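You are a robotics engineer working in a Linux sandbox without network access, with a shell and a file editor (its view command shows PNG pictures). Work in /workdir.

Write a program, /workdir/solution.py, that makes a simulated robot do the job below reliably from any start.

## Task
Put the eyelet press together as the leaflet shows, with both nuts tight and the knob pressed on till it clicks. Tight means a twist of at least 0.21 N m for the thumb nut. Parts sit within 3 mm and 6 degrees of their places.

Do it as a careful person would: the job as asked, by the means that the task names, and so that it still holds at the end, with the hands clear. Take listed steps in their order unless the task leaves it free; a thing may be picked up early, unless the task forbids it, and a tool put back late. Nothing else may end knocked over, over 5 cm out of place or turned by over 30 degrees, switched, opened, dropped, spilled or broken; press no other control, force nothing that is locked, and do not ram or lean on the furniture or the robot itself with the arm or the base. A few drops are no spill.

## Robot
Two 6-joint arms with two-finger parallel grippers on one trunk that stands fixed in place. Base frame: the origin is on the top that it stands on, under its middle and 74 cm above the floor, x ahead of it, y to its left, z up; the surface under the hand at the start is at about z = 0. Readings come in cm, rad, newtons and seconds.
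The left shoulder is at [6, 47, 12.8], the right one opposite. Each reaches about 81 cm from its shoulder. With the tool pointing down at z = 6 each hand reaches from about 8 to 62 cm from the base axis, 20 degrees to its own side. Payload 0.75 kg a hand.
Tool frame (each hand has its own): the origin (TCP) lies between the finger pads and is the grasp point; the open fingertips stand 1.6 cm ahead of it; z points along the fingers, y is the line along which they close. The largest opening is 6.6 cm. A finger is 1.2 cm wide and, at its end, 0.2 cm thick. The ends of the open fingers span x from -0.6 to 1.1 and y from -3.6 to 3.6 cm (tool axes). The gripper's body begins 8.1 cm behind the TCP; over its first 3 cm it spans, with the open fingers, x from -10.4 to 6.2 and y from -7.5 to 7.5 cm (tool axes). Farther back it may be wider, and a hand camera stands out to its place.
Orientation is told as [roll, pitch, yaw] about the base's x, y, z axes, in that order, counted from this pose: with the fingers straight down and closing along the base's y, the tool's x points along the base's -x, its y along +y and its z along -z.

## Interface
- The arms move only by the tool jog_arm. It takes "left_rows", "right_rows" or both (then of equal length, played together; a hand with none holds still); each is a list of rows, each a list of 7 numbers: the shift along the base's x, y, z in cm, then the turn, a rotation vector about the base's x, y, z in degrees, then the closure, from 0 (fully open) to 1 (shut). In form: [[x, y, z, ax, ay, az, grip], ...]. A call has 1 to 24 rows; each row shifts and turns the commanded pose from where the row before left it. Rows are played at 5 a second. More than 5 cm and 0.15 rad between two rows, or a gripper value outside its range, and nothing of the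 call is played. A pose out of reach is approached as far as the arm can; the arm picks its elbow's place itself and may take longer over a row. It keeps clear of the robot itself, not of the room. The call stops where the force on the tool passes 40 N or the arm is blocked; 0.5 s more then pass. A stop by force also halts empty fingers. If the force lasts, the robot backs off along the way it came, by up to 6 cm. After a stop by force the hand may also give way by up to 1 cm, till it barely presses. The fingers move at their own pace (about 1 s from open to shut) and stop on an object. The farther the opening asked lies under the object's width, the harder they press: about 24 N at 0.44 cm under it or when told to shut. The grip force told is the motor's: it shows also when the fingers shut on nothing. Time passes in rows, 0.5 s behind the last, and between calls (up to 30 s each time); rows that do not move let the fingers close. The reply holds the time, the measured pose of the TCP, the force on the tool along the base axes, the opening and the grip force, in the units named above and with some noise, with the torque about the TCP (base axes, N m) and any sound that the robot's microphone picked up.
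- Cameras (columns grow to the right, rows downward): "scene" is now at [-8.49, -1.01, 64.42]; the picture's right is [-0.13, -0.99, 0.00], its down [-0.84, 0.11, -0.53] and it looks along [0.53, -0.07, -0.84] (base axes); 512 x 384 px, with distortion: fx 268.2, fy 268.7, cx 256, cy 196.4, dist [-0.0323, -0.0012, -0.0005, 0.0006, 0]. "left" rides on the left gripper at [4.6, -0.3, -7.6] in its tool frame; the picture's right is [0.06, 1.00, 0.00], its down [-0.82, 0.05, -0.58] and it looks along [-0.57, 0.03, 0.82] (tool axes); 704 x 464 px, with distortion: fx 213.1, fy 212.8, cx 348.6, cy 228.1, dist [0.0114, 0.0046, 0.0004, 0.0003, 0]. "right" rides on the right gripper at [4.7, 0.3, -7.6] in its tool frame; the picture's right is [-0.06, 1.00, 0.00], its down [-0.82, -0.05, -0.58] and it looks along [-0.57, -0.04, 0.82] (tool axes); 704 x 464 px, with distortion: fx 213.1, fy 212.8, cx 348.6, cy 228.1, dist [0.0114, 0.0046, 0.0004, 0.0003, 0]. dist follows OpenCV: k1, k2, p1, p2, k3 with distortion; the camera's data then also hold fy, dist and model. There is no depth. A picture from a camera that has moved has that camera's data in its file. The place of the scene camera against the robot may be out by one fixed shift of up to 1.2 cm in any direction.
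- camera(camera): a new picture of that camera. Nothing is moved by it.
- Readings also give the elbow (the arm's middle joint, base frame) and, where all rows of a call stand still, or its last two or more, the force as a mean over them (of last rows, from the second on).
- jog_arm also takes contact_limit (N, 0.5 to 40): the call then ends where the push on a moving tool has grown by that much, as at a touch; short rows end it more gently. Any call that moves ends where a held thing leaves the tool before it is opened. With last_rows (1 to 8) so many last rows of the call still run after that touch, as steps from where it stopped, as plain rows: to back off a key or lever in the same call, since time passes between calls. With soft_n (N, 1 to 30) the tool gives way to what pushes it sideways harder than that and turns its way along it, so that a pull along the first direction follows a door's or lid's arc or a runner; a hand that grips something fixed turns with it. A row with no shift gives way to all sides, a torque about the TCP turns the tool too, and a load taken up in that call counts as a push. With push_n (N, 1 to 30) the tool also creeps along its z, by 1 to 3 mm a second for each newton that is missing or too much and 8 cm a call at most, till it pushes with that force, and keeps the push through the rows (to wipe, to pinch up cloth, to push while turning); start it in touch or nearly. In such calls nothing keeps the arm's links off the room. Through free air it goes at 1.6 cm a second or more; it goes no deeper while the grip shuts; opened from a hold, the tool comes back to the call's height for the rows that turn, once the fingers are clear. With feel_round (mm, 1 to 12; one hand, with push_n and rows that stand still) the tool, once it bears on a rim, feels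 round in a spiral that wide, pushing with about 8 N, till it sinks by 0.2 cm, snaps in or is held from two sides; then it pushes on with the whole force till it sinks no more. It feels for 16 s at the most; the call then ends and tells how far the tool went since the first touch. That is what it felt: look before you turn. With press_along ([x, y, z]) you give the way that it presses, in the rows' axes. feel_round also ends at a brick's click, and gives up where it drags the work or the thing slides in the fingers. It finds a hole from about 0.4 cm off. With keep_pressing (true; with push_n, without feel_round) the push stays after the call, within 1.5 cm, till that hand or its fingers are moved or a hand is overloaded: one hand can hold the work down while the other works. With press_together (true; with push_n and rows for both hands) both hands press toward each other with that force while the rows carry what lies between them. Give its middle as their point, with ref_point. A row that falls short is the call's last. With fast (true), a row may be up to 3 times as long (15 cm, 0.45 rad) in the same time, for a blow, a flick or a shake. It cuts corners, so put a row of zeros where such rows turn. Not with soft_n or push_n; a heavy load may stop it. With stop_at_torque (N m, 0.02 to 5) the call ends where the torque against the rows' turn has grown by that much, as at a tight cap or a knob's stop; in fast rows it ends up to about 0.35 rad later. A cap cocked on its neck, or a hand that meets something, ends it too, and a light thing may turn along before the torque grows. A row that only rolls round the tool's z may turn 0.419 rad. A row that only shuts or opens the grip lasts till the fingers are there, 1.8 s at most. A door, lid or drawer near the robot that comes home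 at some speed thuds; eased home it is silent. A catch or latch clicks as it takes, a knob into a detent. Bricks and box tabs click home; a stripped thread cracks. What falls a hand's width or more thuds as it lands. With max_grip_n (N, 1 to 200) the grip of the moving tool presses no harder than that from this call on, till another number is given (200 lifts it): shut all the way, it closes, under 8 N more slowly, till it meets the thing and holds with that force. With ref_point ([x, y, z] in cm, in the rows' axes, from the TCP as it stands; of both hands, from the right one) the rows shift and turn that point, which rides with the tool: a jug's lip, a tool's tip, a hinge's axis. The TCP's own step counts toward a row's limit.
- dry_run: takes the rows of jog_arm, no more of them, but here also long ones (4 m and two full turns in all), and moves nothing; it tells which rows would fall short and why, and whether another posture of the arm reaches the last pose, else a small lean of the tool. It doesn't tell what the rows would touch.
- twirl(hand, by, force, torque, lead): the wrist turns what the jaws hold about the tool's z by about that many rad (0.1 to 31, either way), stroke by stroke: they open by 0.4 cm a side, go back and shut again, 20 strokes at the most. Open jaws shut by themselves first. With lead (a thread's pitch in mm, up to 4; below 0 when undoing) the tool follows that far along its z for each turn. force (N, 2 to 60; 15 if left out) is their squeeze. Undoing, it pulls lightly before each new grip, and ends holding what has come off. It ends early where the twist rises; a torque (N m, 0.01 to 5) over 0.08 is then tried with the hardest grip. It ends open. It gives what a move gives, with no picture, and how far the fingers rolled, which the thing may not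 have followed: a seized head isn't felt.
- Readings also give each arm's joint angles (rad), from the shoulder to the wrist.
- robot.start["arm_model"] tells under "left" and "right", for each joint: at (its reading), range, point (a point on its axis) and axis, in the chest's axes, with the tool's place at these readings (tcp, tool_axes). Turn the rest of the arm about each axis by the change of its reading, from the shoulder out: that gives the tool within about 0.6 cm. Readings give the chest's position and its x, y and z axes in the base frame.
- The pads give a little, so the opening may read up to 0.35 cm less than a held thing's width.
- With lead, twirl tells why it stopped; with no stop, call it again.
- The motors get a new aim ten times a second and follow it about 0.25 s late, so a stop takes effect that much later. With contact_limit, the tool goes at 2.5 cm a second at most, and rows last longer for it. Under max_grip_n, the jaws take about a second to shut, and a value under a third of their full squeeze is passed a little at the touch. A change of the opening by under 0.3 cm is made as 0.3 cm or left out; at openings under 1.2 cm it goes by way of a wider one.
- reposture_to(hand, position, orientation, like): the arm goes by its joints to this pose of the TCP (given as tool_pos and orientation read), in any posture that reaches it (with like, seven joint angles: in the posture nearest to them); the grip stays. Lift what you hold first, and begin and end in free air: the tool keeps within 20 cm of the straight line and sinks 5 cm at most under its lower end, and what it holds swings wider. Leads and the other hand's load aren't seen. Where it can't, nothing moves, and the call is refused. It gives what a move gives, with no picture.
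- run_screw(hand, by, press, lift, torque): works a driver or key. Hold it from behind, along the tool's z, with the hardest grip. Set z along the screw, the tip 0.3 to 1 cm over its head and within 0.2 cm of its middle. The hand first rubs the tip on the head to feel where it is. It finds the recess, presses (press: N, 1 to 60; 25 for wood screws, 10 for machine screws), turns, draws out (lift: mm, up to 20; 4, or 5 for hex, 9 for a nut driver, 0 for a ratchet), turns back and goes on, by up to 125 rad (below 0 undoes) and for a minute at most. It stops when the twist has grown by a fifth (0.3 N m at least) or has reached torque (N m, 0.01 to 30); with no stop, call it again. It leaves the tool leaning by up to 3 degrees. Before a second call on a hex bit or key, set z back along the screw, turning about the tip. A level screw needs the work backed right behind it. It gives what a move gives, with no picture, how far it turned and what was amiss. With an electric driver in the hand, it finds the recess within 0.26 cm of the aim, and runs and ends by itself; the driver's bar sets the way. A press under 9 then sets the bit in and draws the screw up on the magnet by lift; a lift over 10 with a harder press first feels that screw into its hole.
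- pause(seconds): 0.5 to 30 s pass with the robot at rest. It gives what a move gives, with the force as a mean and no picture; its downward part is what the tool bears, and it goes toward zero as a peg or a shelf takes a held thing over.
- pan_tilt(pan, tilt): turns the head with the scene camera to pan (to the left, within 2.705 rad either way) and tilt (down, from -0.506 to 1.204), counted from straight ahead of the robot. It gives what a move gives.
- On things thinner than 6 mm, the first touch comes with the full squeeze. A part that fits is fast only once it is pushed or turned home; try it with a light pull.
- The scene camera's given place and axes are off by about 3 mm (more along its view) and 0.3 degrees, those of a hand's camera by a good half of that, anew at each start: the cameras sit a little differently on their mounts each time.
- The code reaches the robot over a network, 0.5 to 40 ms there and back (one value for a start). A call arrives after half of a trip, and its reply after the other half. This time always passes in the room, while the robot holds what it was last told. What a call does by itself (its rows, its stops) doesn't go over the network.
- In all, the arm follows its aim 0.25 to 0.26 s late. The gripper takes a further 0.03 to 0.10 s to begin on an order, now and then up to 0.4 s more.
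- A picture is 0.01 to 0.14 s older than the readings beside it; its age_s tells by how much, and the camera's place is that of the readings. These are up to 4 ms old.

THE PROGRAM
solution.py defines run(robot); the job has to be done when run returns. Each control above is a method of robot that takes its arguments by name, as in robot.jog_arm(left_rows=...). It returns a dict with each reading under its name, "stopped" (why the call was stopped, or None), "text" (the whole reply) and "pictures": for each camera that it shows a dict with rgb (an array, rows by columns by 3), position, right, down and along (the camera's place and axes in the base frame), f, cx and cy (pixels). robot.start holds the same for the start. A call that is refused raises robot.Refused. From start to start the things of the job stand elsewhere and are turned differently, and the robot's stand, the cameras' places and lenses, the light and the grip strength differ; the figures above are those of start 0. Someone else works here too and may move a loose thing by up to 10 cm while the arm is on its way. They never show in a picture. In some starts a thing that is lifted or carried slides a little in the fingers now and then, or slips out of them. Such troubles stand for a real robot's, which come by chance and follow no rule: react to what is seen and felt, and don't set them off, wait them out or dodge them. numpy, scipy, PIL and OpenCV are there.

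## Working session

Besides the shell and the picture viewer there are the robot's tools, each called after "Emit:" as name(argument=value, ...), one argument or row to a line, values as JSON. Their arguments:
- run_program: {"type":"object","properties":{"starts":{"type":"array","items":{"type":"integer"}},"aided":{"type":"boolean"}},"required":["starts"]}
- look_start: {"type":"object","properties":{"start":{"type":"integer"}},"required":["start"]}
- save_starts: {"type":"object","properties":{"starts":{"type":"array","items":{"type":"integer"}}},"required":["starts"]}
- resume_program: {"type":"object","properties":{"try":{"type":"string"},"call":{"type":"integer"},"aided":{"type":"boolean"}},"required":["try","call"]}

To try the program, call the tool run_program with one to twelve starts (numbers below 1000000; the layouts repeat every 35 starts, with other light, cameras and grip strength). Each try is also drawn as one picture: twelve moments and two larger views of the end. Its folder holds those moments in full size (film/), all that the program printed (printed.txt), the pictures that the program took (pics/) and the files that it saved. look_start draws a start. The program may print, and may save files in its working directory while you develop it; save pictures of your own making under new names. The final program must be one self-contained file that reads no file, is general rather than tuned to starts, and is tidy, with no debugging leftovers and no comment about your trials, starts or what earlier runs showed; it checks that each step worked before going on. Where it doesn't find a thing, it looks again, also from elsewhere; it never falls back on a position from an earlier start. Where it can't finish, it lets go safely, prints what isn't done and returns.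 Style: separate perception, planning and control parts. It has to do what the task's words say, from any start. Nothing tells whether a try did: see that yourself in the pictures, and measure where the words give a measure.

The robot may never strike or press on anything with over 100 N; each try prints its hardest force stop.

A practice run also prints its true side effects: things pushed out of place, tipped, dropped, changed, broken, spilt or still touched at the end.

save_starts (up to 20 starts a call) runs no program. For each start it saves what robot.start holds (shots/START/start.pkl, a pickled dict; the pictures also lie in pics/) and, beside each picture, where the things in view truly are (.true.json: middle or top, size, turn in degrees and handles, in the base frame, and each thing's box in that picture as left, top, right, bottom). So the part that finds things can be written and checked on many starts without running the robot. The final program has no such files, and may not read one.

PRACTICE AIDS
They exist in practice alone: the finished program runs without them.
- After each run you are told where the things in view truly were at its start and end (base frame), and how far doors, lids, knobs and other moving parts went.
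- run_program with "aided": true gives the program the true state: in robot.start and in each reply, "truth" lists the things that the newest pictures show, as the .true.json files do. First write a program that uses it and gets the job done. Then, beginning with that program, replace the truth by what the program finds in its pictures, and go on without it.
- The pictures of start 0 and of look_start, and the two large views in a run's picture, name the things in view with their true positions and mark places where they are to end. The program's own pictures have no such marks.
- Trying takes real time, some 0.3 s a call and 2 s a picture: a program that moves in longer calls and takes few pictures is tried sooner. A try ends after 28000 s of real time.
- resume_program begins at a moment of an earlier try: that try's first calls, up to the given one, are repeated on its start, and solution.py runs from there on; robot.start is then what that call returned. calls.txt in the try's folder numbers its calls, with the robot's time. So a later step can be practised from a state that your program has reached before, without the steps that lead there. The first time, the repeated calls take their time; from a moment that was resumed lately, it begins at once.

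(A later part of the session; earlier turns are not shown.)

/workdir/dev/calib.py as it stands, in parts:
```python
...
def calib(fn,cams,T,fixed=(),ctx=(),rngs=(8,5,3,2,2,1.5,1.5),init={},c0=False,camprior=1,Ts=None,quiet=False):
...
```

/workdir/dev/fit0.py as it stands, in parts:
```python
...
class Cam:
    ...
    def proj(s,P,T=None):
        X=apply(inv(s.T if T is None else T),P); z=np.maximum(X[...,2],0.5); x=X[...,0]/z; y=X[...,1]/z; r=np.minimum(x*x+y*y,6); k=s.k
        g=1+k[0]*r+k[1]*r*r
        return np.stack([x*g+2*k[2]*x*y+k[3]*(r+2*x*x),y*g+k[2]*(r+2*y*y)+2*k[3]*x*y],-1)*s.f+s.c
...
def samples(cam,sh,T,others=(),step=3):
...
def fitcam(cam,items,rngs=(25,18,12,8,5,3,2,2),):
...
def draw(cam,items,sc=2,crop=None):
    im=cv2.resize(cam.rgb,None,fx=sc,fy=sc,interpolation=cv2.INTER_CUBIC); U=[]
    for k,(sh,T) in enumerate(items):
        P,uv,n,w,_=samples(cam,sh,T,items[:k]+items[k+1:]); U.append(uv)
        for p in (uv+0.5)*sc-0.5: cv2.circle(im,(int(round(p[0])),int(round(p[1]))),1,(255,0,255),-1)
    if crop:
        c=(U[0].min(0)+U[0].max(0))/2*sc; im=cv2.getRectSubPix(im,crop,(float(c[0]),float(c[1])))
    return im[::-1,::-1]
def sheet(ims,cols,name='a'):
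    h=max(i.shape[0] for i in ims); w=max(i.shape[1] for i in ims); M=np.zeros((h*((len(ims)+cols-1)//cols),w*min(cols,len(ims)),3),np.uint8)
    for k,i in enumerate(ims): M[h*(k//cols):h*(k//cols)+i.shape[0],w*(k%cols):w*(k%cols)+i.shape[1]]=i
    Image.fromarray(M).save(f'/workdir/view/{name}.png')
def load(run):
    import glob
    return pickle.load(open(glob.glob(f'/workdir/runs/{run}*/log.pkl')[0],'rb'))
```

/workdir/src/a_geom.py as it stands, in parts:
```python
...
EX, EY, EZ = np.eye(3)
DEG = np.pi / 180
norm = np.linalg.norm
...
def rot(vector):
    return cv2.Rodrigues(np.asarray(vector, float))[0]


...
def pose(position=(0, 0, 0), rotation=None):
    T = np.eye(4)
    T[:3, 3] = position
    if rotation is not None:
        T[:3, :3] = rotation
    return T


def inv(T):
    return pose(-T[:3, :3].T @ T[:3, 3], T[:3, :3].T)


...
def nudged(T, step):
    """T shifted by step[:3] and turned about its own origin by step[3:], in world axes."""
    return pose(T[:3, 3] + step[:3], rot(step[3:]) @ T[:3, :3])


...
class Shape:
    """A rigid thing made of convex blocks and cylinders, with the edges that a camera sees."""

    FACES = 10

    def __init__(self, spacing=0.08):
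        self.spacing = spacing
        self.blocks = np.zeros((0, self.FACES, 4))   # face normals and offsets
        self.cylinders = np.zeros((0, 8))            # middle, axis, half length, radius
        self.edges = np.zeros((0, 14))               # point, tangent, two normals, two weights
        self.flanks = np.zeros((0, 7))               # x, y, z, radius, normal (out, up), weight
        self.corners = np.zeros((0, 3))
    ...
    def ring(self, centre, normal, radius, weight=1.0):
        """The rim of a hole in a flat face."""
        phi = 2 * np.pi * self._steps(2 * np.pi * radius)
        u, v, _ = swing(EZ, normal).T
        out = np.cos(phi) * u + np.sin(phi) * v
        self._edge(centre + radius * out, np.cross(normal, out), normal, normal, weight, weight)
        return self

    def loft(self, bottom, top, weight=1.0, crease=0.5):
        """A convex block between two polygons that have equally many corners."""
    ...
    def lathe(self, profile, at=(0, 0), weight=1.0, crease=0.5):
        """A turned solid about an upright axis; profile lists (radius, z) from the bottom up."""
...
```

```bash
cd /workdir && cat dev/calib.py dev/shapes0.py dev/t3.py dev/mont.py
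```

```text
exec(open('/workdir/dev/fit0.py').read())
from scipy.spatial import cKDTree
import inspect
def calib(fn,cams,T,fixed=(),ctx=(),rngs=(8,5,3,2,2,1.5,1.5),init={},c0=False,camprior=1,Ts=None,quiet=False):
    par={k:v.default for k,v in inspect.signature(fn).parameters.items()}; par.update(init); names=[k for k in par if k not in fixed]
    global C0
    for rng in rngs:
        sh=fn(**par); shs=[fn(**{**par,k:par[k]+0.002}) for k in names]
        N=len(names)+2; n_all=N+6*len(cams); Js=[];rs=[];ws=[]
        for ci,cam in enumerate(cams):
            if Ts is not None: T=Ts[ci]
            items=[(sh,T)]+list(ctx)
            for k,(s,Tk) in enumerate(items):
                P,uv,n,w,t=samples(cam,s,Tk,items[:k]+items[k+1:],step=2 if k==0 else 5)
                if len(P)==0: continue
                off,c=match(cam,uv,n,rng); J=np.zeros((len(P),n_all)); Pw=apply(Tk,P)
                J[:,N+6*ci:N+6*ci+6]=np.stack([((cam.proj(Pw,nudged(cam.T,1e-4*e))-uv)*n).sum(1)/1e-4 for e in np.eye(6)],1)
                J[:,N-2:N]=n*c0
                if k==0:
                    for j,s2 in enumerate(shs):
                        P2,t2,_,_=s2.contour(apply(inv(Tk),cam.T[:3,3])); dd,i=cKDTree(np.c_[P2,t2*.2]).query(np.c_[P,t*.2])
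                        dP=P2[i]-P; tm=unit(t+t2[i]); dP-=tm*(dP*tm).sum(1)[:,None]; dP*=(norm(dP,axis=1)<0.006)[:,None]
                        J[:,j]=((cam.proj(apply(Tk,P+dP))-uv)*n).sum(1)/0.002
                Js.append(J);rs.append(off);ws.append(w*c)
        J,r0,w=np.vstack(Js),np.concatenate(rs),np.concatenate(ws); x=np.zeros(n_all)
        Pi=np.diag([4]*N+[1,1,1,100,100,100]*len(cams))*1.0
        for it in range(6):
            r=r0-J@x; ww=w/(1+(r/max(0.5,rng/2))**2)**2/0.3**2/max(1,rng/2)**2
            H=J.T@(J*ww[:,None])+Pi; x=np.linalg.solve(H,J.T@(ww*r0))
        for j,k in enumerate(names): par[k]+=x[j]
        for ci,cam in enumerate(cams): cam.T=nudged(cam.T,x[N+6*ci:N+6*ci+6]); cam.c=cam.c+x[N-2:N]
    sd=np.sqrt(np.diag(np.linalg.inv(H)))
    if not quiet: print(fn.__name__,' '.join(f'{k}={par[k]:.3f}({sd[j]:.3f})' for j,k in enumerate(names)),'c',cams[0].c.round(2),'inl',round((w*(abs(r)<.7)).sum()/w.sum(),2))
    return fn(**par)
def bed(h=2.2,py=6.2,r1=.7,r2=.4,zs=11.2,zt=14.8,ch=.1,rh=.64,gx=3.8,gy=2.8,gr=.3,gh=1.3,lx0=-4.9,lx1=-3.5,ly=4):
    s=Shape(0.1).box((-5.5,5.5),(-9.5,9.5),(0,h)).ring([0,0,h],EZ,rh)
    for y in (-1,1):
        s.lathe([(r1,h),(r1,zs-.06),(r1-.06,zs),(r2,zs),(r2,zt-ch),(r2-ch,zt)],(0,y*py)); s.lathe([(gr,h),(gr,h+gh)],(gx,y*gy))
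    c=[(lx0,-ly,h),(lx1,-ly,h),(lx1,ly,h),(lx0,ly,h)]
    for i in range(4): s.line(c[i-1],c[i],EZ,EZ)
    return s
def board(x0=1,x1=5,y0=14,y1=30,zt=4.0,h1=21.5,h2=27,hx=3,hr=.8,px=-6.5,py0=17,py1=23,pr=.6,ph=1.5):
    s=Shape(.2).box((-11.5,21.5),(-38,38),(-.9,0)).box((x0,x1),(y0,y1),(0,zt)).ring([hx,h1,zt],EZ,hr).ring([hx,h2,zt],EZ,hr)
    for y in (py0,py1): s.lathe([(pr,0),(pr,ph)],(px,y))
    return s
def bd(r=1.4,z0=1.4,z1=3.0,c=.1,rn=.4,zn=3.4): return Shape(.05).lathe([(r,z0),(r,z1-c),(r-c,z1),(rn,z1),(rn,zn)])
def eg(hy=2.8,hr=.36,h=1.8,w=.7): return Shape(.05).box((-w,w),(-4.2,4.2),(0,h)).ring([0,hy,h],EZ,hr).ring([0,-hy,h],EZ,hr)
def sp(r=1.1,ri=.85,h=4.6,z0=0): return Shape(.05).lathe([(r-.1,z0),(r,z0+.1),(r,h-.1),(r-.1,h)]).ring([0,0,h-.12],EZ,ri)
def ram(hy=6.2,hr=.8,cr=.62,h=1.6,w=1.6): return Shape(.05).box((-w,w),(-8.2,8.2),(0,h)).ring([0,hy,h],EZ,hr).ring([0,-hy,h],EZ,hr).ring([0,0,h],EZ,cr)
def td(r0=.4,zc=.15,rs=.55,z1=3.6,r=1.2,c=.1): return Shape(.05).lathe([(r0,0),(rs,zc),(rs,z1),(r,z1),(r,4.6-c),(r-c,4.6)])
def pl(r0=.4,zc=.15,rs=.55,z1=4.2,r=1.05,c=.1): return Shape(.05).lathe([(r0,0),(rs,zc),(rs,z1),(r,z1),(r,5-c),(r-c,5)])
def hd(h=1.8,w=2.1,hy=6.2,hr=.48,cr=.65,cy=1.4,ci=1.35,ph=4.8,pr=.45,top=6.2):
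    s=Shape(.05).box((-w,w),(-8.2,8.2),(0,h)).ring([0,hy,h],EZ,hr).ring([0,-hy,h],EZ,hr).ring([0,0,h],EZ,cr)
    s.box((ci,w),(-cy,cy),(h,top)).box((-w,-ci),(-cy,cy),(h,top))
    for x,n in ((w,1),(ci,-1),(-ci,1),(-w,-1)): s.ring([x,0,ph],n*EX,pr)
    return s
def nut(r=1.4,hr=.42,h=1.5): return Shape(.05).lathe([(r,0),(r,h)]).ring([0,0,h],EZ,hr)
def pin(rh=.8,lh=1.8,rs=.38,r0=.25,c=.2,ch=.1): return Shape(.05).lathe([(r0,0),(rs,c),(rs,6.5-lh),(rh,6.5-lh),(rh,6.5-ch),(rh-ch,6.5)])
def cam(w=1.25,a=1.2,b=2.0,z1=.8,z2=2.6,a2=1.2,z3=3.4,hz=1.4,hr=.45,rr=.55,zr=8,rt=.33,c=.08):
    o=[(-a,0),(a,0),(b,z1),(b,z2),(a2,z3),(-a2,z3),(-b,z2),(-b,z1)]
    return Shape(.05).loft([(-w,*p) for p in o],[(w,*p) for p in o]).lathe([(rr,z3),(rr,zr),(rt,zr),(rt,9.2-c),(rt-c,9.2)]).ring([w,0,hz],EX,hr).ring([-w,0,hz],-EX,hr)
def kn(r0=1.1,z1=1.2,z2=1.8,z3=3.0,r3=1.1): return Shape(.05).lathe([(r0,0),(r0,z1),(1.5,z2),(1.5,z3),(r3,3.6)])
exec(open('/workdir/dev/calib.py').read()); exec(open('/workdir/dev/shapes0.py').read())
log=load('007'); B=pose([24,-3,.9]); cams={}
for e in log:
    if e['kind']=='pic':
        c=Cam(e['pic']); c.read=c.T=nudged(c.read,np.r_[0,0,-.15,np.array([-1,1.3,3] if e['h']=='left' else [1.4,1,0])*DEG]); q=fitcam(c,[(bed(),B),(board(),B)],(12,8,5,3,2,2)); cams.setdefault(e['tag'],[]).append(c)
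bo=calib(board,cams['bed']+cams['sp']+cams['bd']+cams['tdpl'],B,ctx=[(bed(),B)],rngs=(15,12,8,8,5,3,2,2))
ctx=[(bed(),B),(bo,B)]; ims=[]
Z=lambda a:rot(EZ*a*DEG)
pinR=Z(-2)@rot(EY*-117*DEG)
for fn,tag,T,fx in [(bd,'bd',pose([27,13,3.5]),['r']),(eg,'eg',pose([15.3,32.3,.9],Z(36)),['h']),(sp,'sp',pose([8.5,18.6,0]),['h']),(ram,'ram',pose([41.3,28.5,.9],Z(26)),['h']),(td,'tdpl',pose([30.9,33.9,.9]),[]),(pl,'tdpl',pose([29.8,28.9,.9]),[]),(hd,'hd',pose([27.9,-40.6,.9],Z(169)),[]),(nut,'nut',pose([15.4,-26.5,.9]),[]),(pin,'pin',pose(np.array([28.6,-29,3.1])-3.25*pinR[:,2],pinR),[]),(cam,'cam',pose([36.1,-3.3,.9],Z(72)),[]),(kn,'kn',pose([7.1,-31.8,0]),[])]:
    cs=cams[tag][1:] if tag=='sp' else cams[tag]
    if tag=='cam': cs=cs+cams['bed'][-2:]+cams['post']
    if tag=='bd': cs=cs+cams['sp'][:1]+cams['post']
    import copy; cs=[copy.copy(c) for c in cs]
    for c in cs: fitcam(c,ctx,(8,5,3,2))
    sh=calib(fn,cs,T,fixed=fx,ctx=ctx)
    for c in cs[:3]: ims.append(draw(c,[(sh,T)],3,(330,330) if fn not in(hd,ram,eg) else (330,330)))
sheet(ims,5)
import sys,numpy as np
from PIL import Image
# usage: mont.py out cols scale rot(0/180) crop(x0,y0,x1,y1 or -) files...
out,cols,sc,rot,crop=sys.argv[1:6]; cols=int(cols); sc=float(sc)
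ims=[]
for f in sys.argv[6:]:
    im=Image.open(f).convert('RGB')
    if crop!='-': im=im.crop(tuple(map(int,crop.split(','))))
    if rot!='0': im=im.rotate(180)
    ims.append(im.resize((int(im.width*sc),int(im.height*sc)),Image.LANCZOS))
w=max(i.width for i in ims);h=max(i.height for i in ims)
M=Image.new('RGB',(w*min(cols,len(ims)),h*((len(ims)+cols-1)//cols)))
for k,i in enumerate(ims): M.paste(i,(w*(k%cols),h*(k//cols)))
M.save('/workdir/view/'+out+'.png')
```

```bash
cd /workdir && ls runs/014_start0/pics | grep png && cat > dev/t9.py <<'E'
exec(open('/workdir/dev/fit0.py').read())
log=load('014'); P=[e for e in log if e['kind']=='pic']
for i,e in enumerate(P): print(i,e['h'],e['tag'],e['r']['left_opening'],e['r']['right_opening'])
sheet([P[i]['pic']['rgb'][::-1,::-1] for i in (0,2,3,5)],2)
E
python3 dev/t9.py
```

```text
000_left.png
000_right.png
000_scene.png
006_right.png
007_left.png
009_right.png
012_right.png
013_left.png
017_right.png
018_left.png
030_left.png
034_right.png
035_left.png
053_right.png
057_left.png
058_right.png
061_left.png
062_right.png
076_right.png
081_left.png
082_right.png
084_left.png
085_right.png
100_right.png
105_left.png
106_right.png
108_left.png
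109_right.png
126_right.png
133_left.png
134_right.png
137_left.png
138_right.png
0 right grip 2.02 6.61
1 left own 2.02 6.61
2 right grip 2.02 6.61
3 right grip 2.02 6.61
4 left own 2.02 6.61
5 right grip 2.02 6.61
6 left own 2.02 6.61
7 left grab_bd 2.7 6.61
8 right bd 2.68 6.61
9 left bd 2.68 6.61
10 right grab_nut 5.98 2.54
11 left nut 5.98 2.54
12 right nut 5.98 2.54
13 left nut 5.98 2.54
14 right nut 5.98 2.54
15 right grab_kn 5.98 2.86
16 left kn 5.98 2.86
17 right kn 5.98 2.86
18 left kn 5.98 2.86
19 right kn 5.98 2.86
20 right grab_pin 5.98 1.48
21 left pin 5.98 1.48
22 right pin 5.98 1.48
23 left pin 5.98 1.48
24 right pin 5.98 1.48
25 right grab_cam 5.98 1.24
26 left cam 5.98 1.24
27 right cam 5.98 1.24
28 left cam 5.98 1.24
29 right cam 5.98 1.24
```

View /workdir/view/a.png

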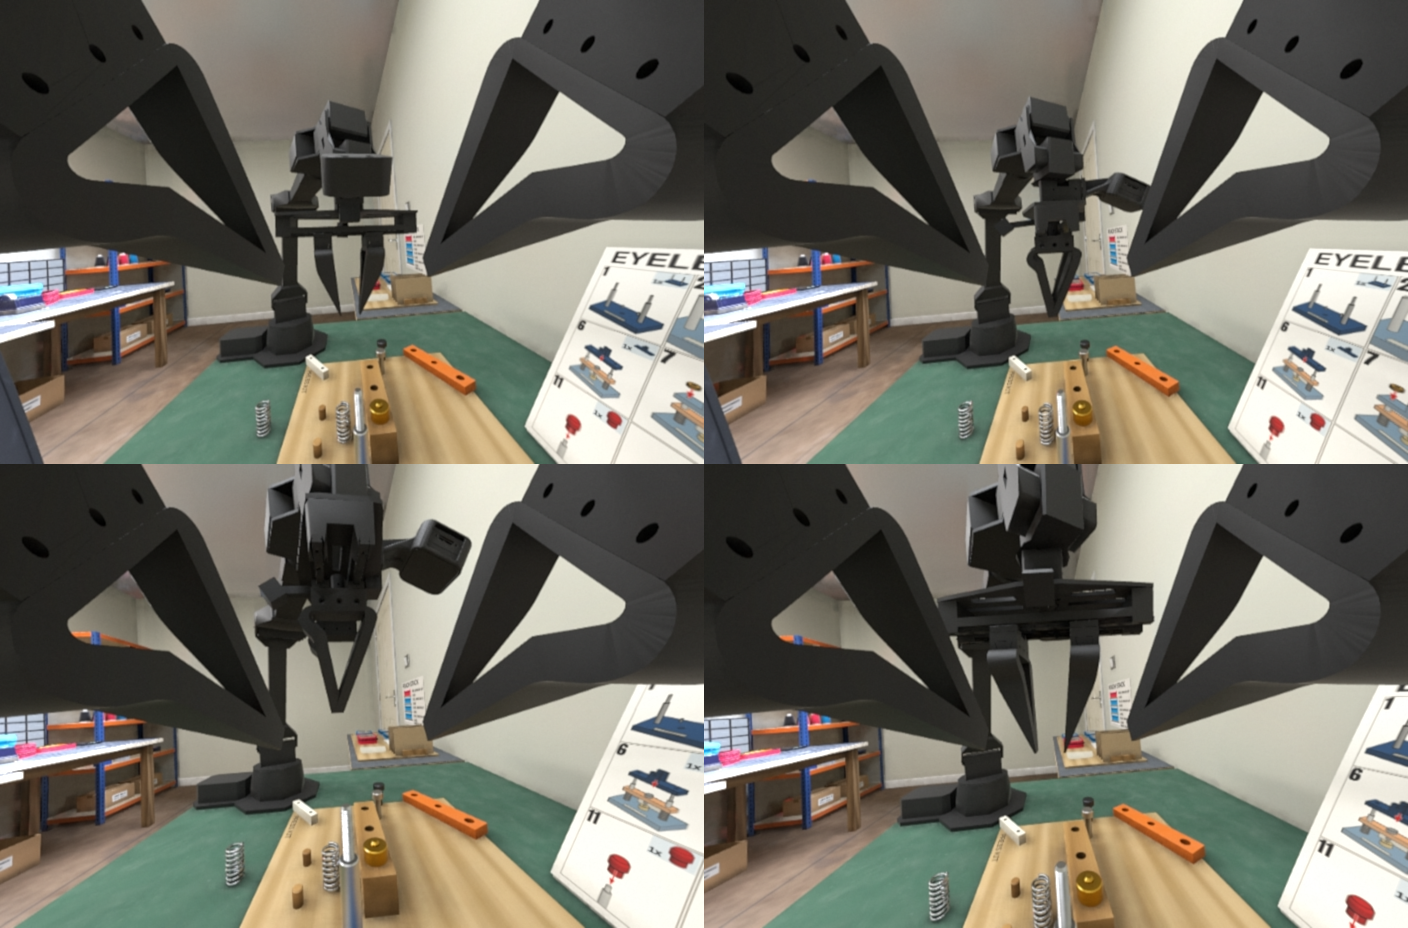

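View /workdir/start0/pics/000_scene.png

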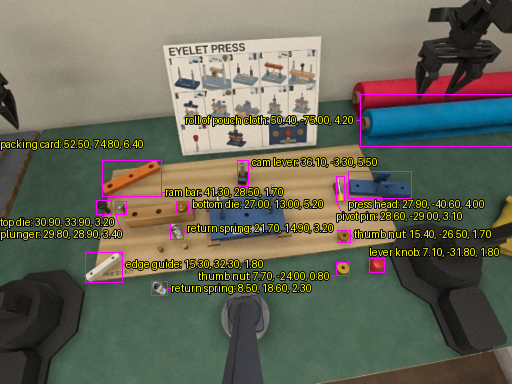

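```bash
cd /workdir && cat > dev/t9.py <<'E'
exec(open('/workdir/dev/fit0.py').read())
log=load('014'); P=[e for e in log if e['kind']=='pic']
ims=[]
for i in (8,9,11,13,12,16,18,17,21,23,22,26,28,27,25):
    e=P[i]; c=Cam(e['pic']); h='left' if e['tag']=='bd' else 'right'
    p=np.array(e['r'][h+'_tool_pos'])-[0,0,3 if 'cam' in e['tag'] else 1]; u=c.proj(p); s=120
    im=cv2.getRectSubPix(c.rgb,(s,s),(float(u[0]),float(u[1]))); ims.append(cv2.resize(im,(340,340),interpolation=cv2.INTER_CUBIC)[::-1,::-1])
sheet(ims,5)
E
python3 dev/t9.py
```

```text
(no output)
```

View /workdir/view/a.png

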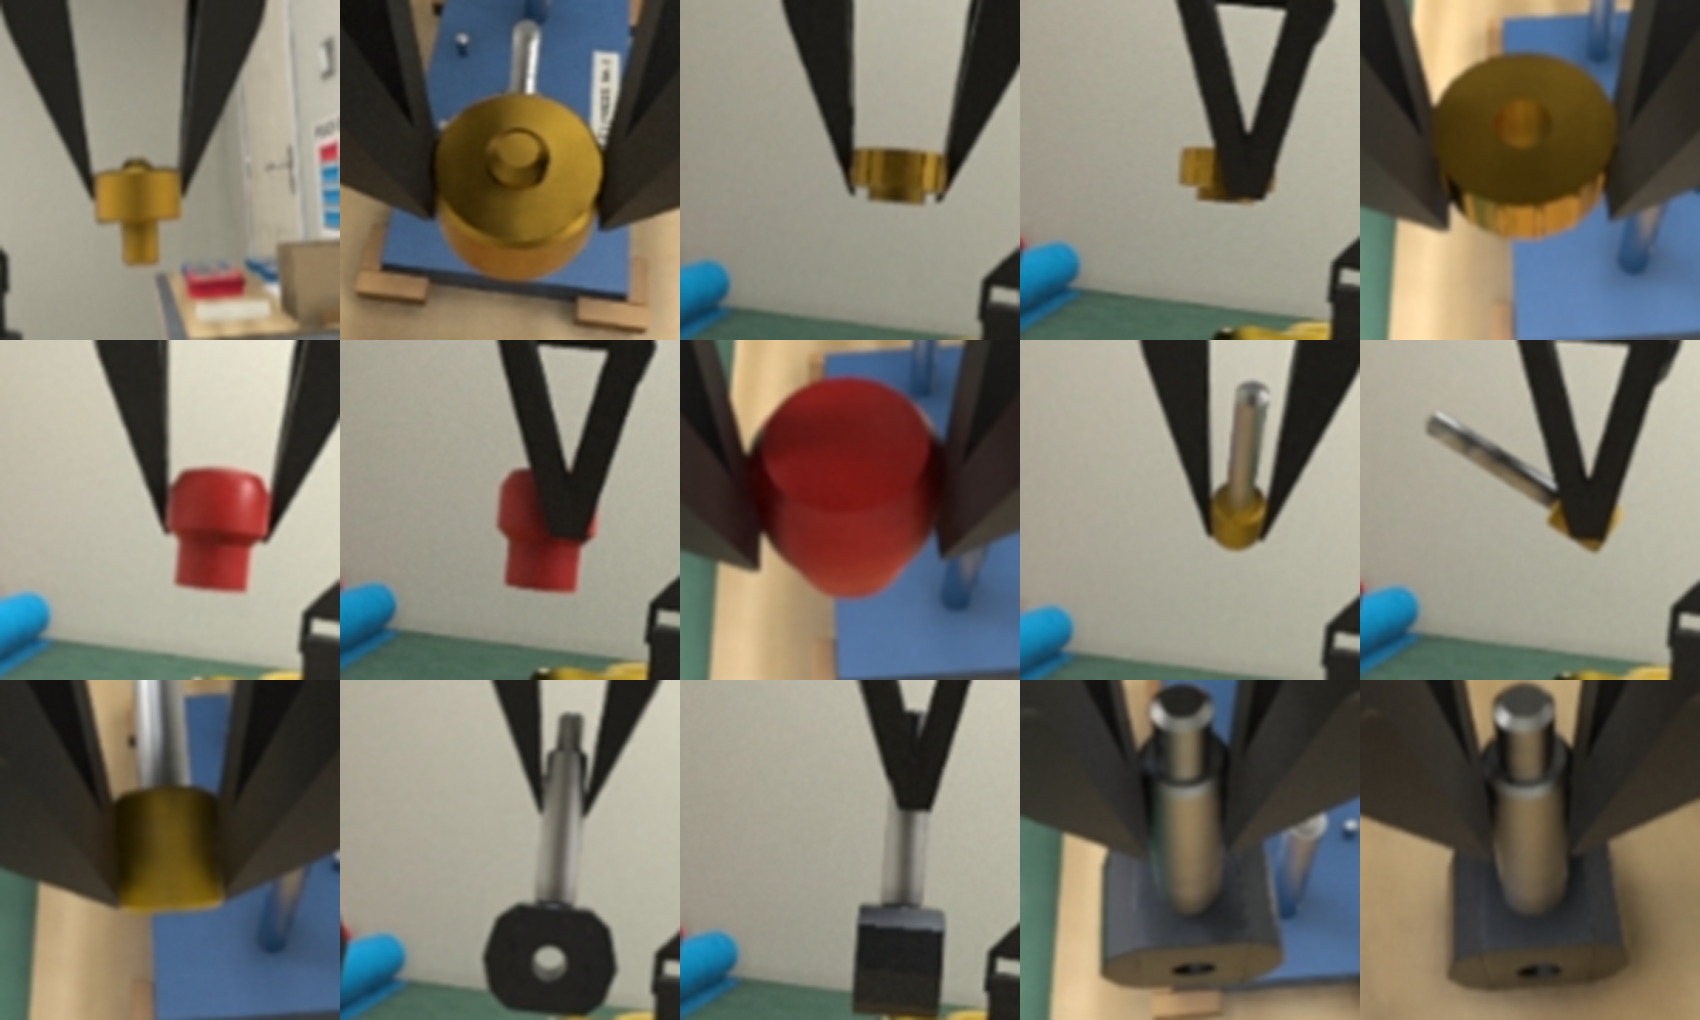

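```bash
cd /workdir && python3 -c "
import json
for t in json.load(open('shots/0/pics/000_scene.true.json')) if isinstance(json.load(open('shots/0/pics/000_scene.true.json')),list) else json.load(open('shots/0/pics/000_scene.true.json')).values(): print(t)
" | cut -c1-260 | head -30; sed -i 's/FACES = 10/FACES = 12/' src/a_geom.py; cat > dev/t9.py <<'E'
exec(open('/workdir/dev/calib.py').read())
from scipy.spatial.transform import Rotation as Rot
R0=np.diag([-1.,1,-1])
def tp(r,h): return pose(r[h+'_tool_pos'],Rot.from_euler('xyz',r[h+'_orientation']).as_matrix()@R0)
log=load('014'); P=[e for e in log if e['kind']=='pic']
Z=lambda a:rot(EZ*a*DEG)
def bd(r=1.4,rs=.6,r0=.5,zc=.1,z0=1.4,z1=3.0,c=.1,rn=.5,rn2=.3): return Shape(.05).lathe([(r0,0),(rs,zc),(rs,z0),(r,z0),(r,z1-c),(r-c,z1),(rn,z1),(rn2,3.4)])
def nut(rc=.9,zc=.4,hr=.42): return Shape(.05).lathe([(rc,0),(rc,zc),(1.4,zc),(1.4,1.5)]).ring([0,0,1.5],EZ,hr)
def kn(r0=1.1,z1=1.4,z2=1.9,z3=3.0,r3=1.1): return Shape(.05).lathe([(r0,0),(r0,z1),(1.5,z2),(1.5,z3),(r3,3.6)])
def pin(rh=.8,lh=1.8,rs=.4,r0=.3,c=.1): return Shape(.05).lathe([(r0,0),(rs,c),(rs,6.5-lh),(rh,6.5-lh),(rh,6.5)])
def cam(w=1.2,a=.9,b=1.7,z1=.45,e=2,z2=2.75,b2=1.7,a2=.9,z3=3.2,hz=1.5,hr=.45,rr=.62,zr=8,rt=.39,c=.08):
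    o=[(-a,0),(a,0),(b,z1),(e,hz),(b2,z2),(a2,z3),(-a2,z3),(-b2,z2),(-e,hz),(-b,z1)]
    return Shape(.05).loft([(-w,*p) for p in o],[(w,*p) for p in o]).lathe([(rr,z3),(rr,zr),(rt,zr),(rt,9.2-c),(rt-c,9.2)]).ring([w,0,hz],EX,hr).ring([-w,0,hz],-EX,hr)
pinR=Z(-2)@rot(EY*-117*DEG)
ims=[]
def fmask(cam): return np.zeros(cam.rgb.shape[:2],np.uint8)
for fn,g,idx,T,fx in [(bd,7,(8,9),pose([27,13,3.5]),['r']),(nut,10,(11,13,12),pose([15.4,-26.5,.9]),[]),(kn,15,(16,18,17),pose([7.1,-31.8,0]),[]),(pin,20,(21,23,22),pose(np.array([28.6,-29,3.1])-3.25*pinR[:,2],pinR),[]),(cam,25,(26,28,27),pose([36.1,-3.3,.9],Z(72)),[])]:
    h=P[g]['h']; G=inv(tp(P[g]['r'],h))@T; cs=[];Ts=[]
    for i in idx:
        c=Cam(P[i]['pic']); Tk=tp(P[i]['r'],h)@G; sh=fn()
        # coarse 2d search
        Pp,uv,n,w,_=samples(c,sh,Tk,step=1.5); best=None
        gx=cv2.Sobel(cv2.GaussianBlur(c.im,(0,0),1),-1,1,0); gy=cv2.Sobel(cv2.GaussianBlur(c.im,(0,0),1),-1,0,1)
        for dx in range(-25,26):
            for dy in range(-25,26):
                q=np.round(uv+[dx,dy]).astype(int); s=(np.minimum(norm(gx[q[:,1],q[:,0]]*n[:,:1]+gy[q[:,1],q[:,0]]*n[:,1:],axis=1),200)**.5*w).sum()
                if best is None or s>best[0]: best=(s,dx,dy)
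        c.T=nudged(c.T,np.r_[0,0,0,c.T[:3,:3]@[best[2]/213,-best[1]/213,0]]); c.read=c.T.copy(); fitcam(c,[(sh,Tk)],(4,3,2,2)); cs.append(c);Ts.append(Tk)
    sh=calib(fn,cs,None,fixed=fx,Ts=Ts,rngs=(3,3,2,2,1.5,1.5,1.5))
    for c,Tk in zip(cs,Ts): ims.append(draw(c,[(sh,Tk)],4 if fn is not cam else 2.5,(330,330)))
sheet(ims,5)
E
python3 dev/t9.py
```

```text
0.0
[{'name': 'bottom die', 'centre': [27.0, 13.0, 5.2], 'size': [2.8, 2.8, 3.4], 'yaw': -90.0, 'tilt': 0, 'foot_top_z': [3.5, 6.9], 'box': [176, 201, 188, 213]}, {'name': 'edge guide', 'centre': [15.3, 32.3, 1.8], 'size': [8.4, 1.4, 1.8], 'yaw': -54.0, 'tilt': 0,
bd rs=0.592(0.008) r0=0.515(0.500) zc=-0.027(0.030) z0=1.337(0.031) z1=3.058(0.029) c=0.213(0.050) rn=0.668(0.055) rn2=0.281(0.044) c [348.1 227.6] inl 0.88
nut rc=0.855(0.011) zc=0.385(0.009) hr=0.436(0.004) c [348.1 227.6] inl 0.94
kn r0=1.114(0.006) z1=1.324(0.025) z2=1.782(0.026) z3=3.007(0.020) r3=1.153(0.014) c [348.1 227.6] inl 0.89
pin rh=0.764(0.026) lh=1.608(0.056) rs=0.373(0.013) r0=0.027(0.500) c=-0.146(0.221) c [348.1 227.6] inl 0.76
cam w=1.234(0.005) a=1.118(0.024) b=1.680(0.016) z1=0.483(0.018) e=2.010(0.007) z2=2.693(0.015) b2=1.707(0.014) a2=1.076(0.012) z3=3.121(0.010) hz=1.487(0.011) hr=0.497(0.006) rr=0.656(0.003) zr=7.958(0.023) rt=0.396(0.003) c=0.048(0.028) c [348.1 227.6] inl 0.88
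```

View /workdir/view/a.png

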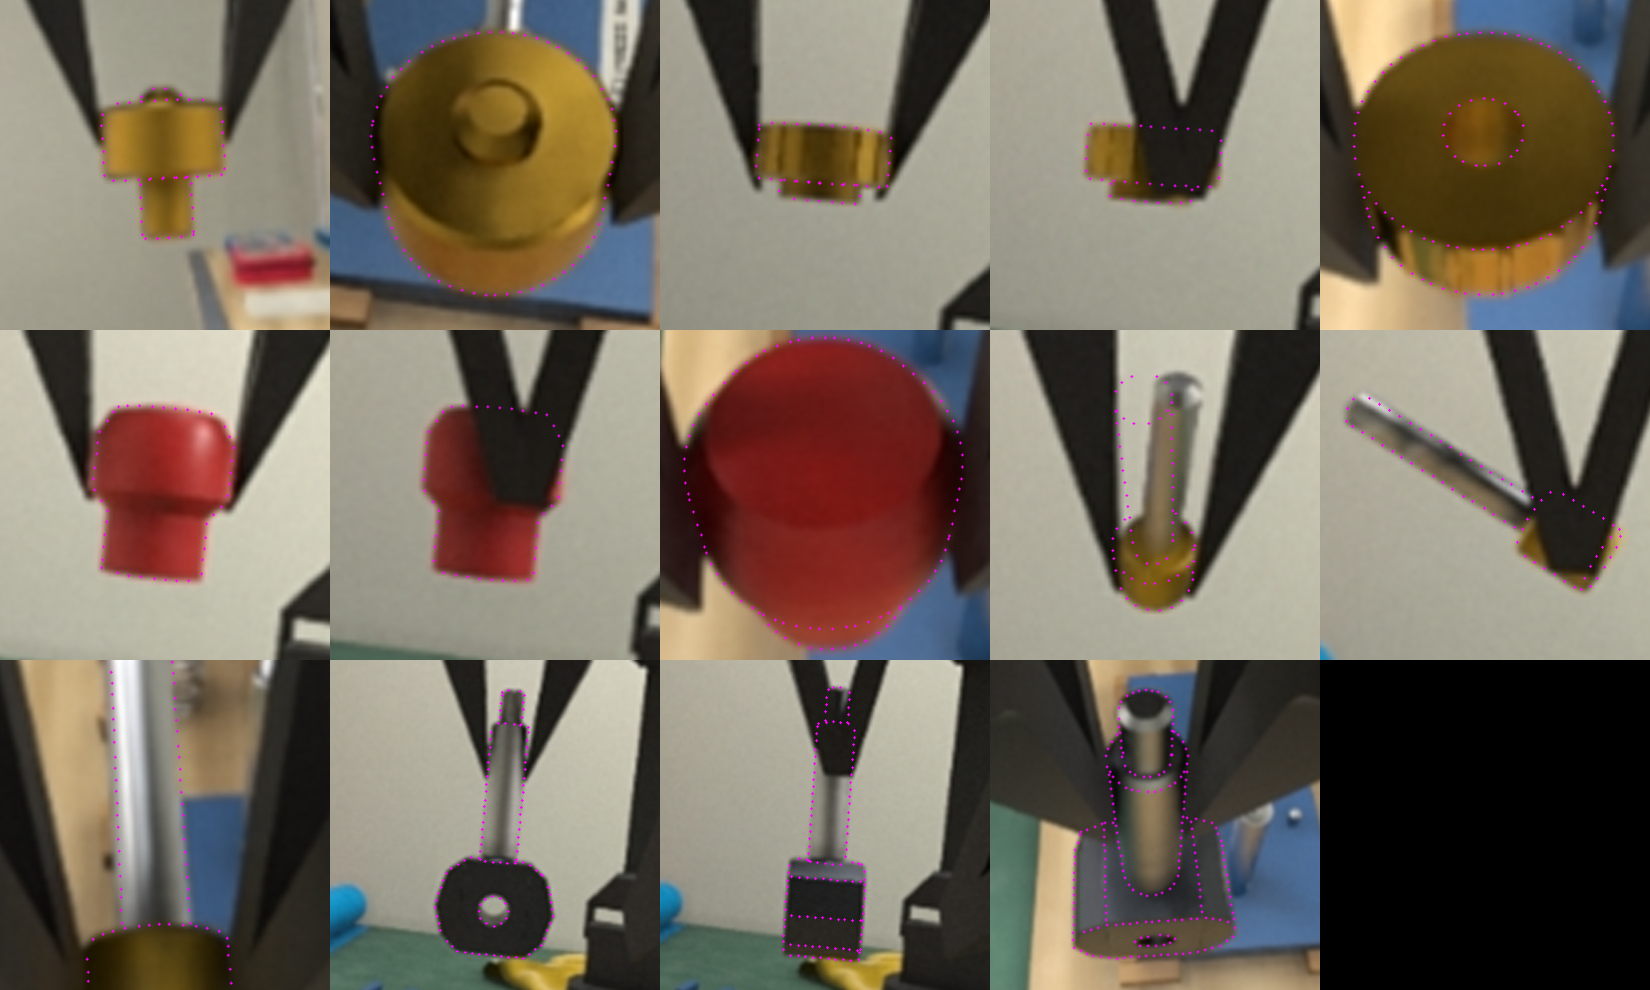

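```bash
cd /workdir && python3 -c "
import json
d=json.load(open('shots/0/pics/000_scene.true.json'))
for k,v in d.items():
    if isinstance(v,list):
        for t in v: print(t['name'],t['centre'],t['size'],t['yaw'],t['tilt'],{a:b for a,b in t.items() if a not in('name','centre','size','yaw','tilt','box','foot_top_z')})
"; cat dev/survey2.py; python3 dev/survey2.py | cut -c1-220
```

```text
bottom die [27.0, 13.0, 5.2] [2.8, 2.8, 3.4] -90.0 0 {}
edge guide [15.3, 32.3, 1.8] [8.4, 1.4, 1.8] -54.0 0 {}
return spring [21.7, 14.9, 3.2] [2.3, 2.3, 4.6] 108.0 0 {}
return spring [8.5, 18.6, 2.3] [2.3, 2.3, 4.6] 45.0 0 {}
ram bar [41.3, 28.5, 1.7] [16.4, 3.2, 1.6] -64.0 0 {}
top die [30.9, 33.9, 3.2] [2.4, 2.4, 4.6] 144.0 0 {}
press head [27.9, -40.6, 4.0] [16.4, 4.2, 6.2] 79.0 0 {}
plunger [29.8, 28.9, 3.4] [2.1, 2.1, 5.0] 144.0 0 {}
cam lever [36.1, -3.3, 5.5] [4.0, 2.5, 9.2] 162.0 0 {}
pivot pin [28.6, -29.0, 3.1] [1.6, 1.6, 6.5] -92.0 117 {}
thumb nut [15.4, -26.5, 1.7] [2.8, 2.8, 1.5] 1.0 0 {}
thumb nut [7.7, -24.0, 0.8] [2.8, 2.8, 1.5] -30.0 0 {}
lever knob [7.1, -31.8, 1.8] [3.0, 3.0, 3.6] 28.0 0 {}
packing card [52.5, 74.8, 6.4] [16.0, 11.0, 0.2] 0.0 89 {}
roll of pouch cloth [50.4, -75.0, 4.2] [9.6, 60.8, 8.4] -180.0 0 {}
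packing card [52.5, 78.4, 6.4] [16.0, 11.0, 0.2] 0.0 89 {}
import json,collections,pickle,numpy as np
ab={'bottom die':'bd','edge guide':'eg','return spring':'sp','ram bar':'ram','top die':'td','press head':'hd','plunger':'pl','cam lever':'cam','pivot pin':'pin','thumb nut':'nut','lever knob':'kn','press bed':'BED','press leaflet':'leaf'}
for s in range(35):
    d=pickle.load(open(f'shots/{s}/start.pkl','rb'))
    o=[]
    for t in json.load(open(f'shots/{s}/pics/000_scene.true.json'))['things']:
        if t['name'] in ab and t['name'] not in('pivot pin','press leaflet'): o.append(f"{ab[t['name']]}({t['centre'][0]:.0f},{t['centre'][1]:.0f}"+(f",y{t['yaw']:.0f}" if ab[t['name']] in('eg','ram','hd','cam','BED','bd') else '')+(f",T{t['tilt']}" if t['tilt'] else '')+')')
    print(s,' '.join(o),'L',np.round(d['left_tool_pos']).astype(int),'R',np.round(d['right_tool_pos']).astype(int))
0 bd(27,13,y-90) eg(15,32,y-54) sp(22,15) sp(8,19) ram(41,28,y-64) td(31,34) hd(28,-41,y79) pl(30,29) cam(36,-3,y162) nut(15,-26) nut(8,-24) kn(7,-32) L [40 47 26] R [ 36 -47  27]
1 bd(32,8,y-90) eg(16,27,y123,T13) sp(12,10) sp(29,33,T90) ram(38,27,y99) td(45,14) hd(40,-43,y175) pl(49,15) cam(44,6,y-107) nut(6,-20) nut(25,-33) kn(13,-34) L [40 47 26] R [ 41 -44  27]
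2 bd(32,18,y-90) eg(16,31,y-166,T10) sp(25,23) sp(18,19) ram(37,36,y6) td(49,25) hd(42,-29,y103) pl(36,26) cam(41,-1,y74) nut(26,-11) nut(19,-0) kn(8,-25,T90) BED(29,2,y-90) L [29  3 26] R [ 31 -28  34]
3 bd(32,13,y-90) eg(18,33,y112) sp(21,19) sp(19,13) ram(48,28,y-13) td(34,20) hd(48,-33,y8) pl(44,20) cam(37,1,y-89) nut(18,-10) nut(18,-5) kn(19,-51,T90) BED(29,-3,y-90) L [29  0 22] R [ 37 -42  30]
4 bd(27,13,y-90) eg(15,31,y61) sp(22,14) sp(10,14) ram(31,32,y176) td(39,25) hd(44,-33,y-41) pl(48,21,T83) cam(44,-14,y-6) nut(2,-17) nut(14,-9) kn(14,-32) L [40 47 28] R [ 30 -41  29]
5 bd(32,18,y-90) eg(29,36,y176) sp(18,25) sp(14,37,T90) ram(46,27,y-113) td(38,38) hd(40,-29,y176) pl(36,28) cam(34,-19,y0) nut(10,-23) nut(27,-12) kn(18,-32) BED(29,2,y-90) L [35  7 23] R [ 30 -18  28]
6 bd(32,8,y-90) eg(28,30,y-14) sp(13,16) sp(18,28) ram(48,18,y77) td(38,28) hd(46,-38,y-126) pl(35,14) cam(46,-18,y60) nut(21,-29) nut(20,-13) kn(22,-44) BED(29,-8,y-90) L [29  0 23] R [ 39 -45  27]
7 bd(32,13,y-90) eg(23,33,y88) sp(10,21) sp(5,26) ram(42,33,y110) td(38,22) hd(45,-36,y-178) pl(51,24) cam(38,-13,y129) nut(14,-21) nut(16,-12,T90) kn(4,-33) BED(29,-3,y-90) L [29  1 23] R [ 35 -30  29]
8 bd(32,18,y-90) eg(9,18,y-84) sp(18,36) sp(28,37) ram(42,27,y-90) td(32,24) hd(47,-27,y29) pl(47,31) cam(39,-13,y37) nut(20,-17) nut(14,-15) kn(10,-31) BED(29,2,y-90) L [34  9 23] R [ 32 -15  23]
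9 bd(32,18,y-90) eg(11,18,y-153) sp(27,30) sp(8,32) ram(42,27,y-90) td(50,26) hd(36,-35,y-74) pl(37,34) cam(37,-15,y130) nut(17,-19,T41) nut(12,-13) kn(17,-37) BED(29,2,y-90) L [29  2 23] R [ 34 -24  23]
10 bd(27,18,y-90) eg(13,34,y36) sp(24,24) sp(14,24) ram(38,31,y78) td(32,30) hd(39,-23,y-90) pl(49,28,T83) cam(34,2,y59) nut(21,-16) nut(16,-13) kn(3,-34,T90) BED(24,2,y-90) L [29  5 27] R [ 30 -19  26]
11 bd(32,18,y-90) eg(18,27,y-71) sp(16,1) sp(20,19) ram(42,27,y-90) td(31,37) hd(47,-23,y-94) pl(47,27) cam(39,4,y-5) nut(26,-21) nut(16,-19,T16) kn(10,-30) BED(29,2,y-90) L [34  8 23] R [ 31 -18  27]
12 bd(32,18,y-90) eg(26,34,y-176) sp(27,29) sp(20,28) ram(36,40,y-14,T14) td(47,35) hd(48,-28,y53) pl(36,25) cam(45,-11,y93) nut(28,-16) nut(16,-4,T16) kn(8,-28) BED(29,2,y-90) L [35  5 23] R [ 31 -17  23]
13 bd(32,8,y-90) eg(13,14,y106) sp(26,20) sp(27,24) ram(42,17,y-90) td(48,16) hd(41,-44,y51) pl(35,23,T5) cam(32,-22,y22) nut(22,-32) nut(14,-26) kn(22,-45) L [39 47 20] R [ 27 -38  34]
14 bd(32,18,y-90) eg(28,38,y-36) sp(18,25) sp(26,23) ram(43,26,y77) td(50,28) hd(49,-30,y127) pl(40,38) cam(39,11,y-148) nut(18,-10) nut(24,-12) kn(9,-27) BED(29,2,y-90) L [35  5 23] R [ 38 -27  23]
15 bd(27,18,y-90) eg(21,32,y-45) sp(14,34) sp(21,17) ram(35,37,y-160) td(32,26) hd(34,-30,y14) pl(42,27) cam(43,-4,y-133) nut(9,-11) nut(14,-0) kn(4,-31,T90) BED(24,2,y-90) L [29  1 23] R [ 39 -31  25]
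16 bd(27,13,y-90) eg(-1,31,y71) sp(14,33) sp(14,19) ram(37,27,y95) td(43,24) hd(40,-27,y-73) pl(27,34) cam(31,-23,y-10) nut(12,-16,T16) nut(11,-5) kn(14,-35) BED(24,-3,y-90) L [29  2 23] R [ 33 -35  29]
17 bd(32,13,y-90) eg(26,34,y-50) sp(12,14) sp(21,15) ram(47,28,y-22) td(33,35) hd(49,-35,y114) pl(39,21) cam(42,-16,y21) nut(11,-16) nut(16,-28) kn(21,-39) L [40 47 29] R [ 37 -38  30]
18 bd(32,18,y-90) eg(2,28,y-114) sp(22,30) sp(11,24) ram(48,33,y-98) td(42,26) hd(46,-29,y-104) pl(35,29,T5) cam(44,-4,y81) nut(18,-0) nut(17,-5,T50) kn(20,-33) BED(29,2,y-90) L [34  9 23] R [ 29 -20  31]
19 bd(32,18,y-90) eg(16,22,y145,T9) sp(26,37) sp(21,35) ram(42,27,y-90) td(50,30) hd(42,-29,y-180) pl(36,38) cam(41,-18,y-124) nut(10,-10) nut(22,-15) kn(12,-26) BED(29,2,y-90) L [34 10 23] R [ 34 -24  27]
20 bd(32,13,y-90) eg(19,28,y46) sp(9,16) sp(25,18) ram(48,24,y-17) td(35,29) hd(47,-36,y39) pl(40,33) cam(43,4,y-167) nut(8,-16) nut(11,-24) kn(14,-31) BED(29,-3,y-90) L [40 47 25] R [ 33 -38  25]
21 bd(32,18,y-90) eg(29,33,y31) sp(14,21) sp(20,30) ram(39,38,y92) td(47,32) hd(47,-29,y18) pl(47,26) cam(40,-16,y-62) nut(16,-2,T40) nut(19,-9) kn(8,-33,T90) BED(29,2,y-90) L [34  8 23] R [ 34 -24  25]
22 bd(27,18,y-90) eg(16,36,y127) sp(7,19) sp(15,18) ram(38,27,y-90) td(26,33,T2) hd(42,-29,y1) pl(33,35) cam(41,-8,y-178) nut(15,-16) nut(13,-5) kn(3,-29,T90) BED(24,2,y-90) L [35  4 23] R [ 39 -47  22]
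23 bd(32,18,y-90) eg(23,29,y82) sp(22,21) sp(6,23) ram(42,27,y-90) td(48,34) hd(39,-31,y171) pl(35,30) cam(48,9,y-155) nut(22,-17) nut(18,-7) kn(8,-31,T90) BED(29,2,y-90) L [29  1 23] R [ 42 -36  23]
24 bd(32,18,y-90) eg(21,21,y-151) sp(15,36,T90) sp(18,30) ram(40,28,y101) td(30,30) hd(38,-32,y24) pl(33,41) cam(44,-7,y-163) nut(19,-16) nut(20,-4) kn(18,-28) BED(29,2,y-90) L [35  4 23] R [ 29 -20  31]
25 bd(32,13,y-90) eg(25,24,y-126) sp(5,13) sp(20,23) ram(38,22,y92) td(47,25) hd(48,-30,y-5) pl(47,31) cam(49,-11,y-17) nut(28,-24) nut(16,-13,T15) kn(18,-40) BED(29,-3,y-90) L [29  1 23] R [ 32 -31  28]
26 bd(22,18,y-90) eg(6,24,y122,T11) sp(14,36) sp(12,29) ram(26,35,y174) td(37,26) hd(26,-35,y-90) pl(29,26) cam(25,-18,y26) nut(8,-6) nut(8,-16) kn(-2,-28,T90) BED(19,2,y-90) L [29  2 23] R [ 32 -27  26]
27 bd(22,18,y-90) eg(3,19,y1) sp(18,35) sp(16,29) ram(32,27,y-90) td(26,35) hd(35,-25,y119) pl(38,34) cam(30,-6,y-121) nut(8,-12) nut(8,-17) kn(11,-24) BED(19,2,y-90) L [35  5 23] R [ 29 -21  30]
28 bd(32,8,y-90) eg(19,24,y180) sp(25,16) sp(13,30,T90) ram(40,20,y70) td(48,22) hd(36,-41,y-171) pl(31,31) cam(47,-30,y20) nut(18,-30) nut(16,-18,T15) kn(20,-41) L [40 47 24] R [ 39 -42  25]
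29 bd(22,18,y-90) eg(15,26,y-68) sp(17,18) sp(3,26,T90) ram(34,30,y-96) td(42,29) hd(38,-28,y44) pl(22,34) cam(30,-2,y109) nut(10,-2) nut(10,-22) kn(2,-31) BED(19,2,y-90) L [35  6 23] R [ 31 -28  31]
30 bd(22,18,y-90) eg(14,29,y29) sp(18,35) sp(2,29) ram(32,27,y-90) td(38,27) hd(36,-31,y11) pl(24,32,T1) cam(29,11,y-136) nut(2,-17) nut(7,-5,T44) kn(12,-33) BED(19,2,y-90) L [35  4 23] R [ 34 -31  28]
31 bd(22,18,y-90) eg(2,20,y-12) sp(14,32) sp(-0,32) ram(36,34,y-164) td(32,25) hd(27,-35,y-85) pl(24,39) cam(35,-9,y22) nut(6,-4,T90) nut(16,-20) kn(12,-26) BED(19,2,y-90) L [29  1 23] R [ 28 -21  29]
32 bd(32,18,y-90) eg(23,39,y97) sp(14,36,T90) sp(27,32) ram(46,36,y-67) td(36,27) hd(39,-34,y167) pl(34,34) cam(42,6,y-98) nut(18,-20) nut(17,-12,T39) kn(19,-28) BED(29,2,y-90) L [35  5 23] R [ 31 -17  23]
33 bd(32,18,y-90) eg(24,28,y-22) sp(22,21) sp(9,28) ram(44,32,y127) td(32,24) hd(48,-28,y21) pl(35,40) cam(40,-6,y85) nut(17,-22,T37) nut(17,-9,T52) kn(8,-28) BED(29,2,y-90) L [28  7 28] R [ 30 -19  25]
34 bd(32,8,y-90) eg(16,30,y65,T90) sp(27,12) sp(18,20) ram(50,16,y-2) td(38,28) hd(42,-40,y0) pl(35,18,T6) cam(45,2,y-81) nut(23,-21) nut(18,-27) kn(21,-45) L [39 47 20] R [ 32 -35  32]
```

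```bash
cd /workdir && cat > dev/t9.py <<'E'
exec(open('/workdir/dev/fit0.py').read())
log=load('014'); P=[e for e in log if e['kind']=='pic']
ims=[]
def br(im): return (255*(im/255.)**0.55).astype(np.uint8)
for i in (1,9): ims.append(br(P[i]['pic']['rgb'][::-1,::-1]))
for i,c in ((3,(335,330)),(5,(350,300))):
    im=cv2.getRectSubPix(P[i]['pic']['rgb'],(300,270),c); ims.append(br(cv2.resize(im,None,fx=2.3,fy=2.3,interpolation=cv2.INTER_CUBIC)[::-1,::-1]))
sheet(ims,2)
E
python3 dev/t9.py
```

```text
(no output)
```

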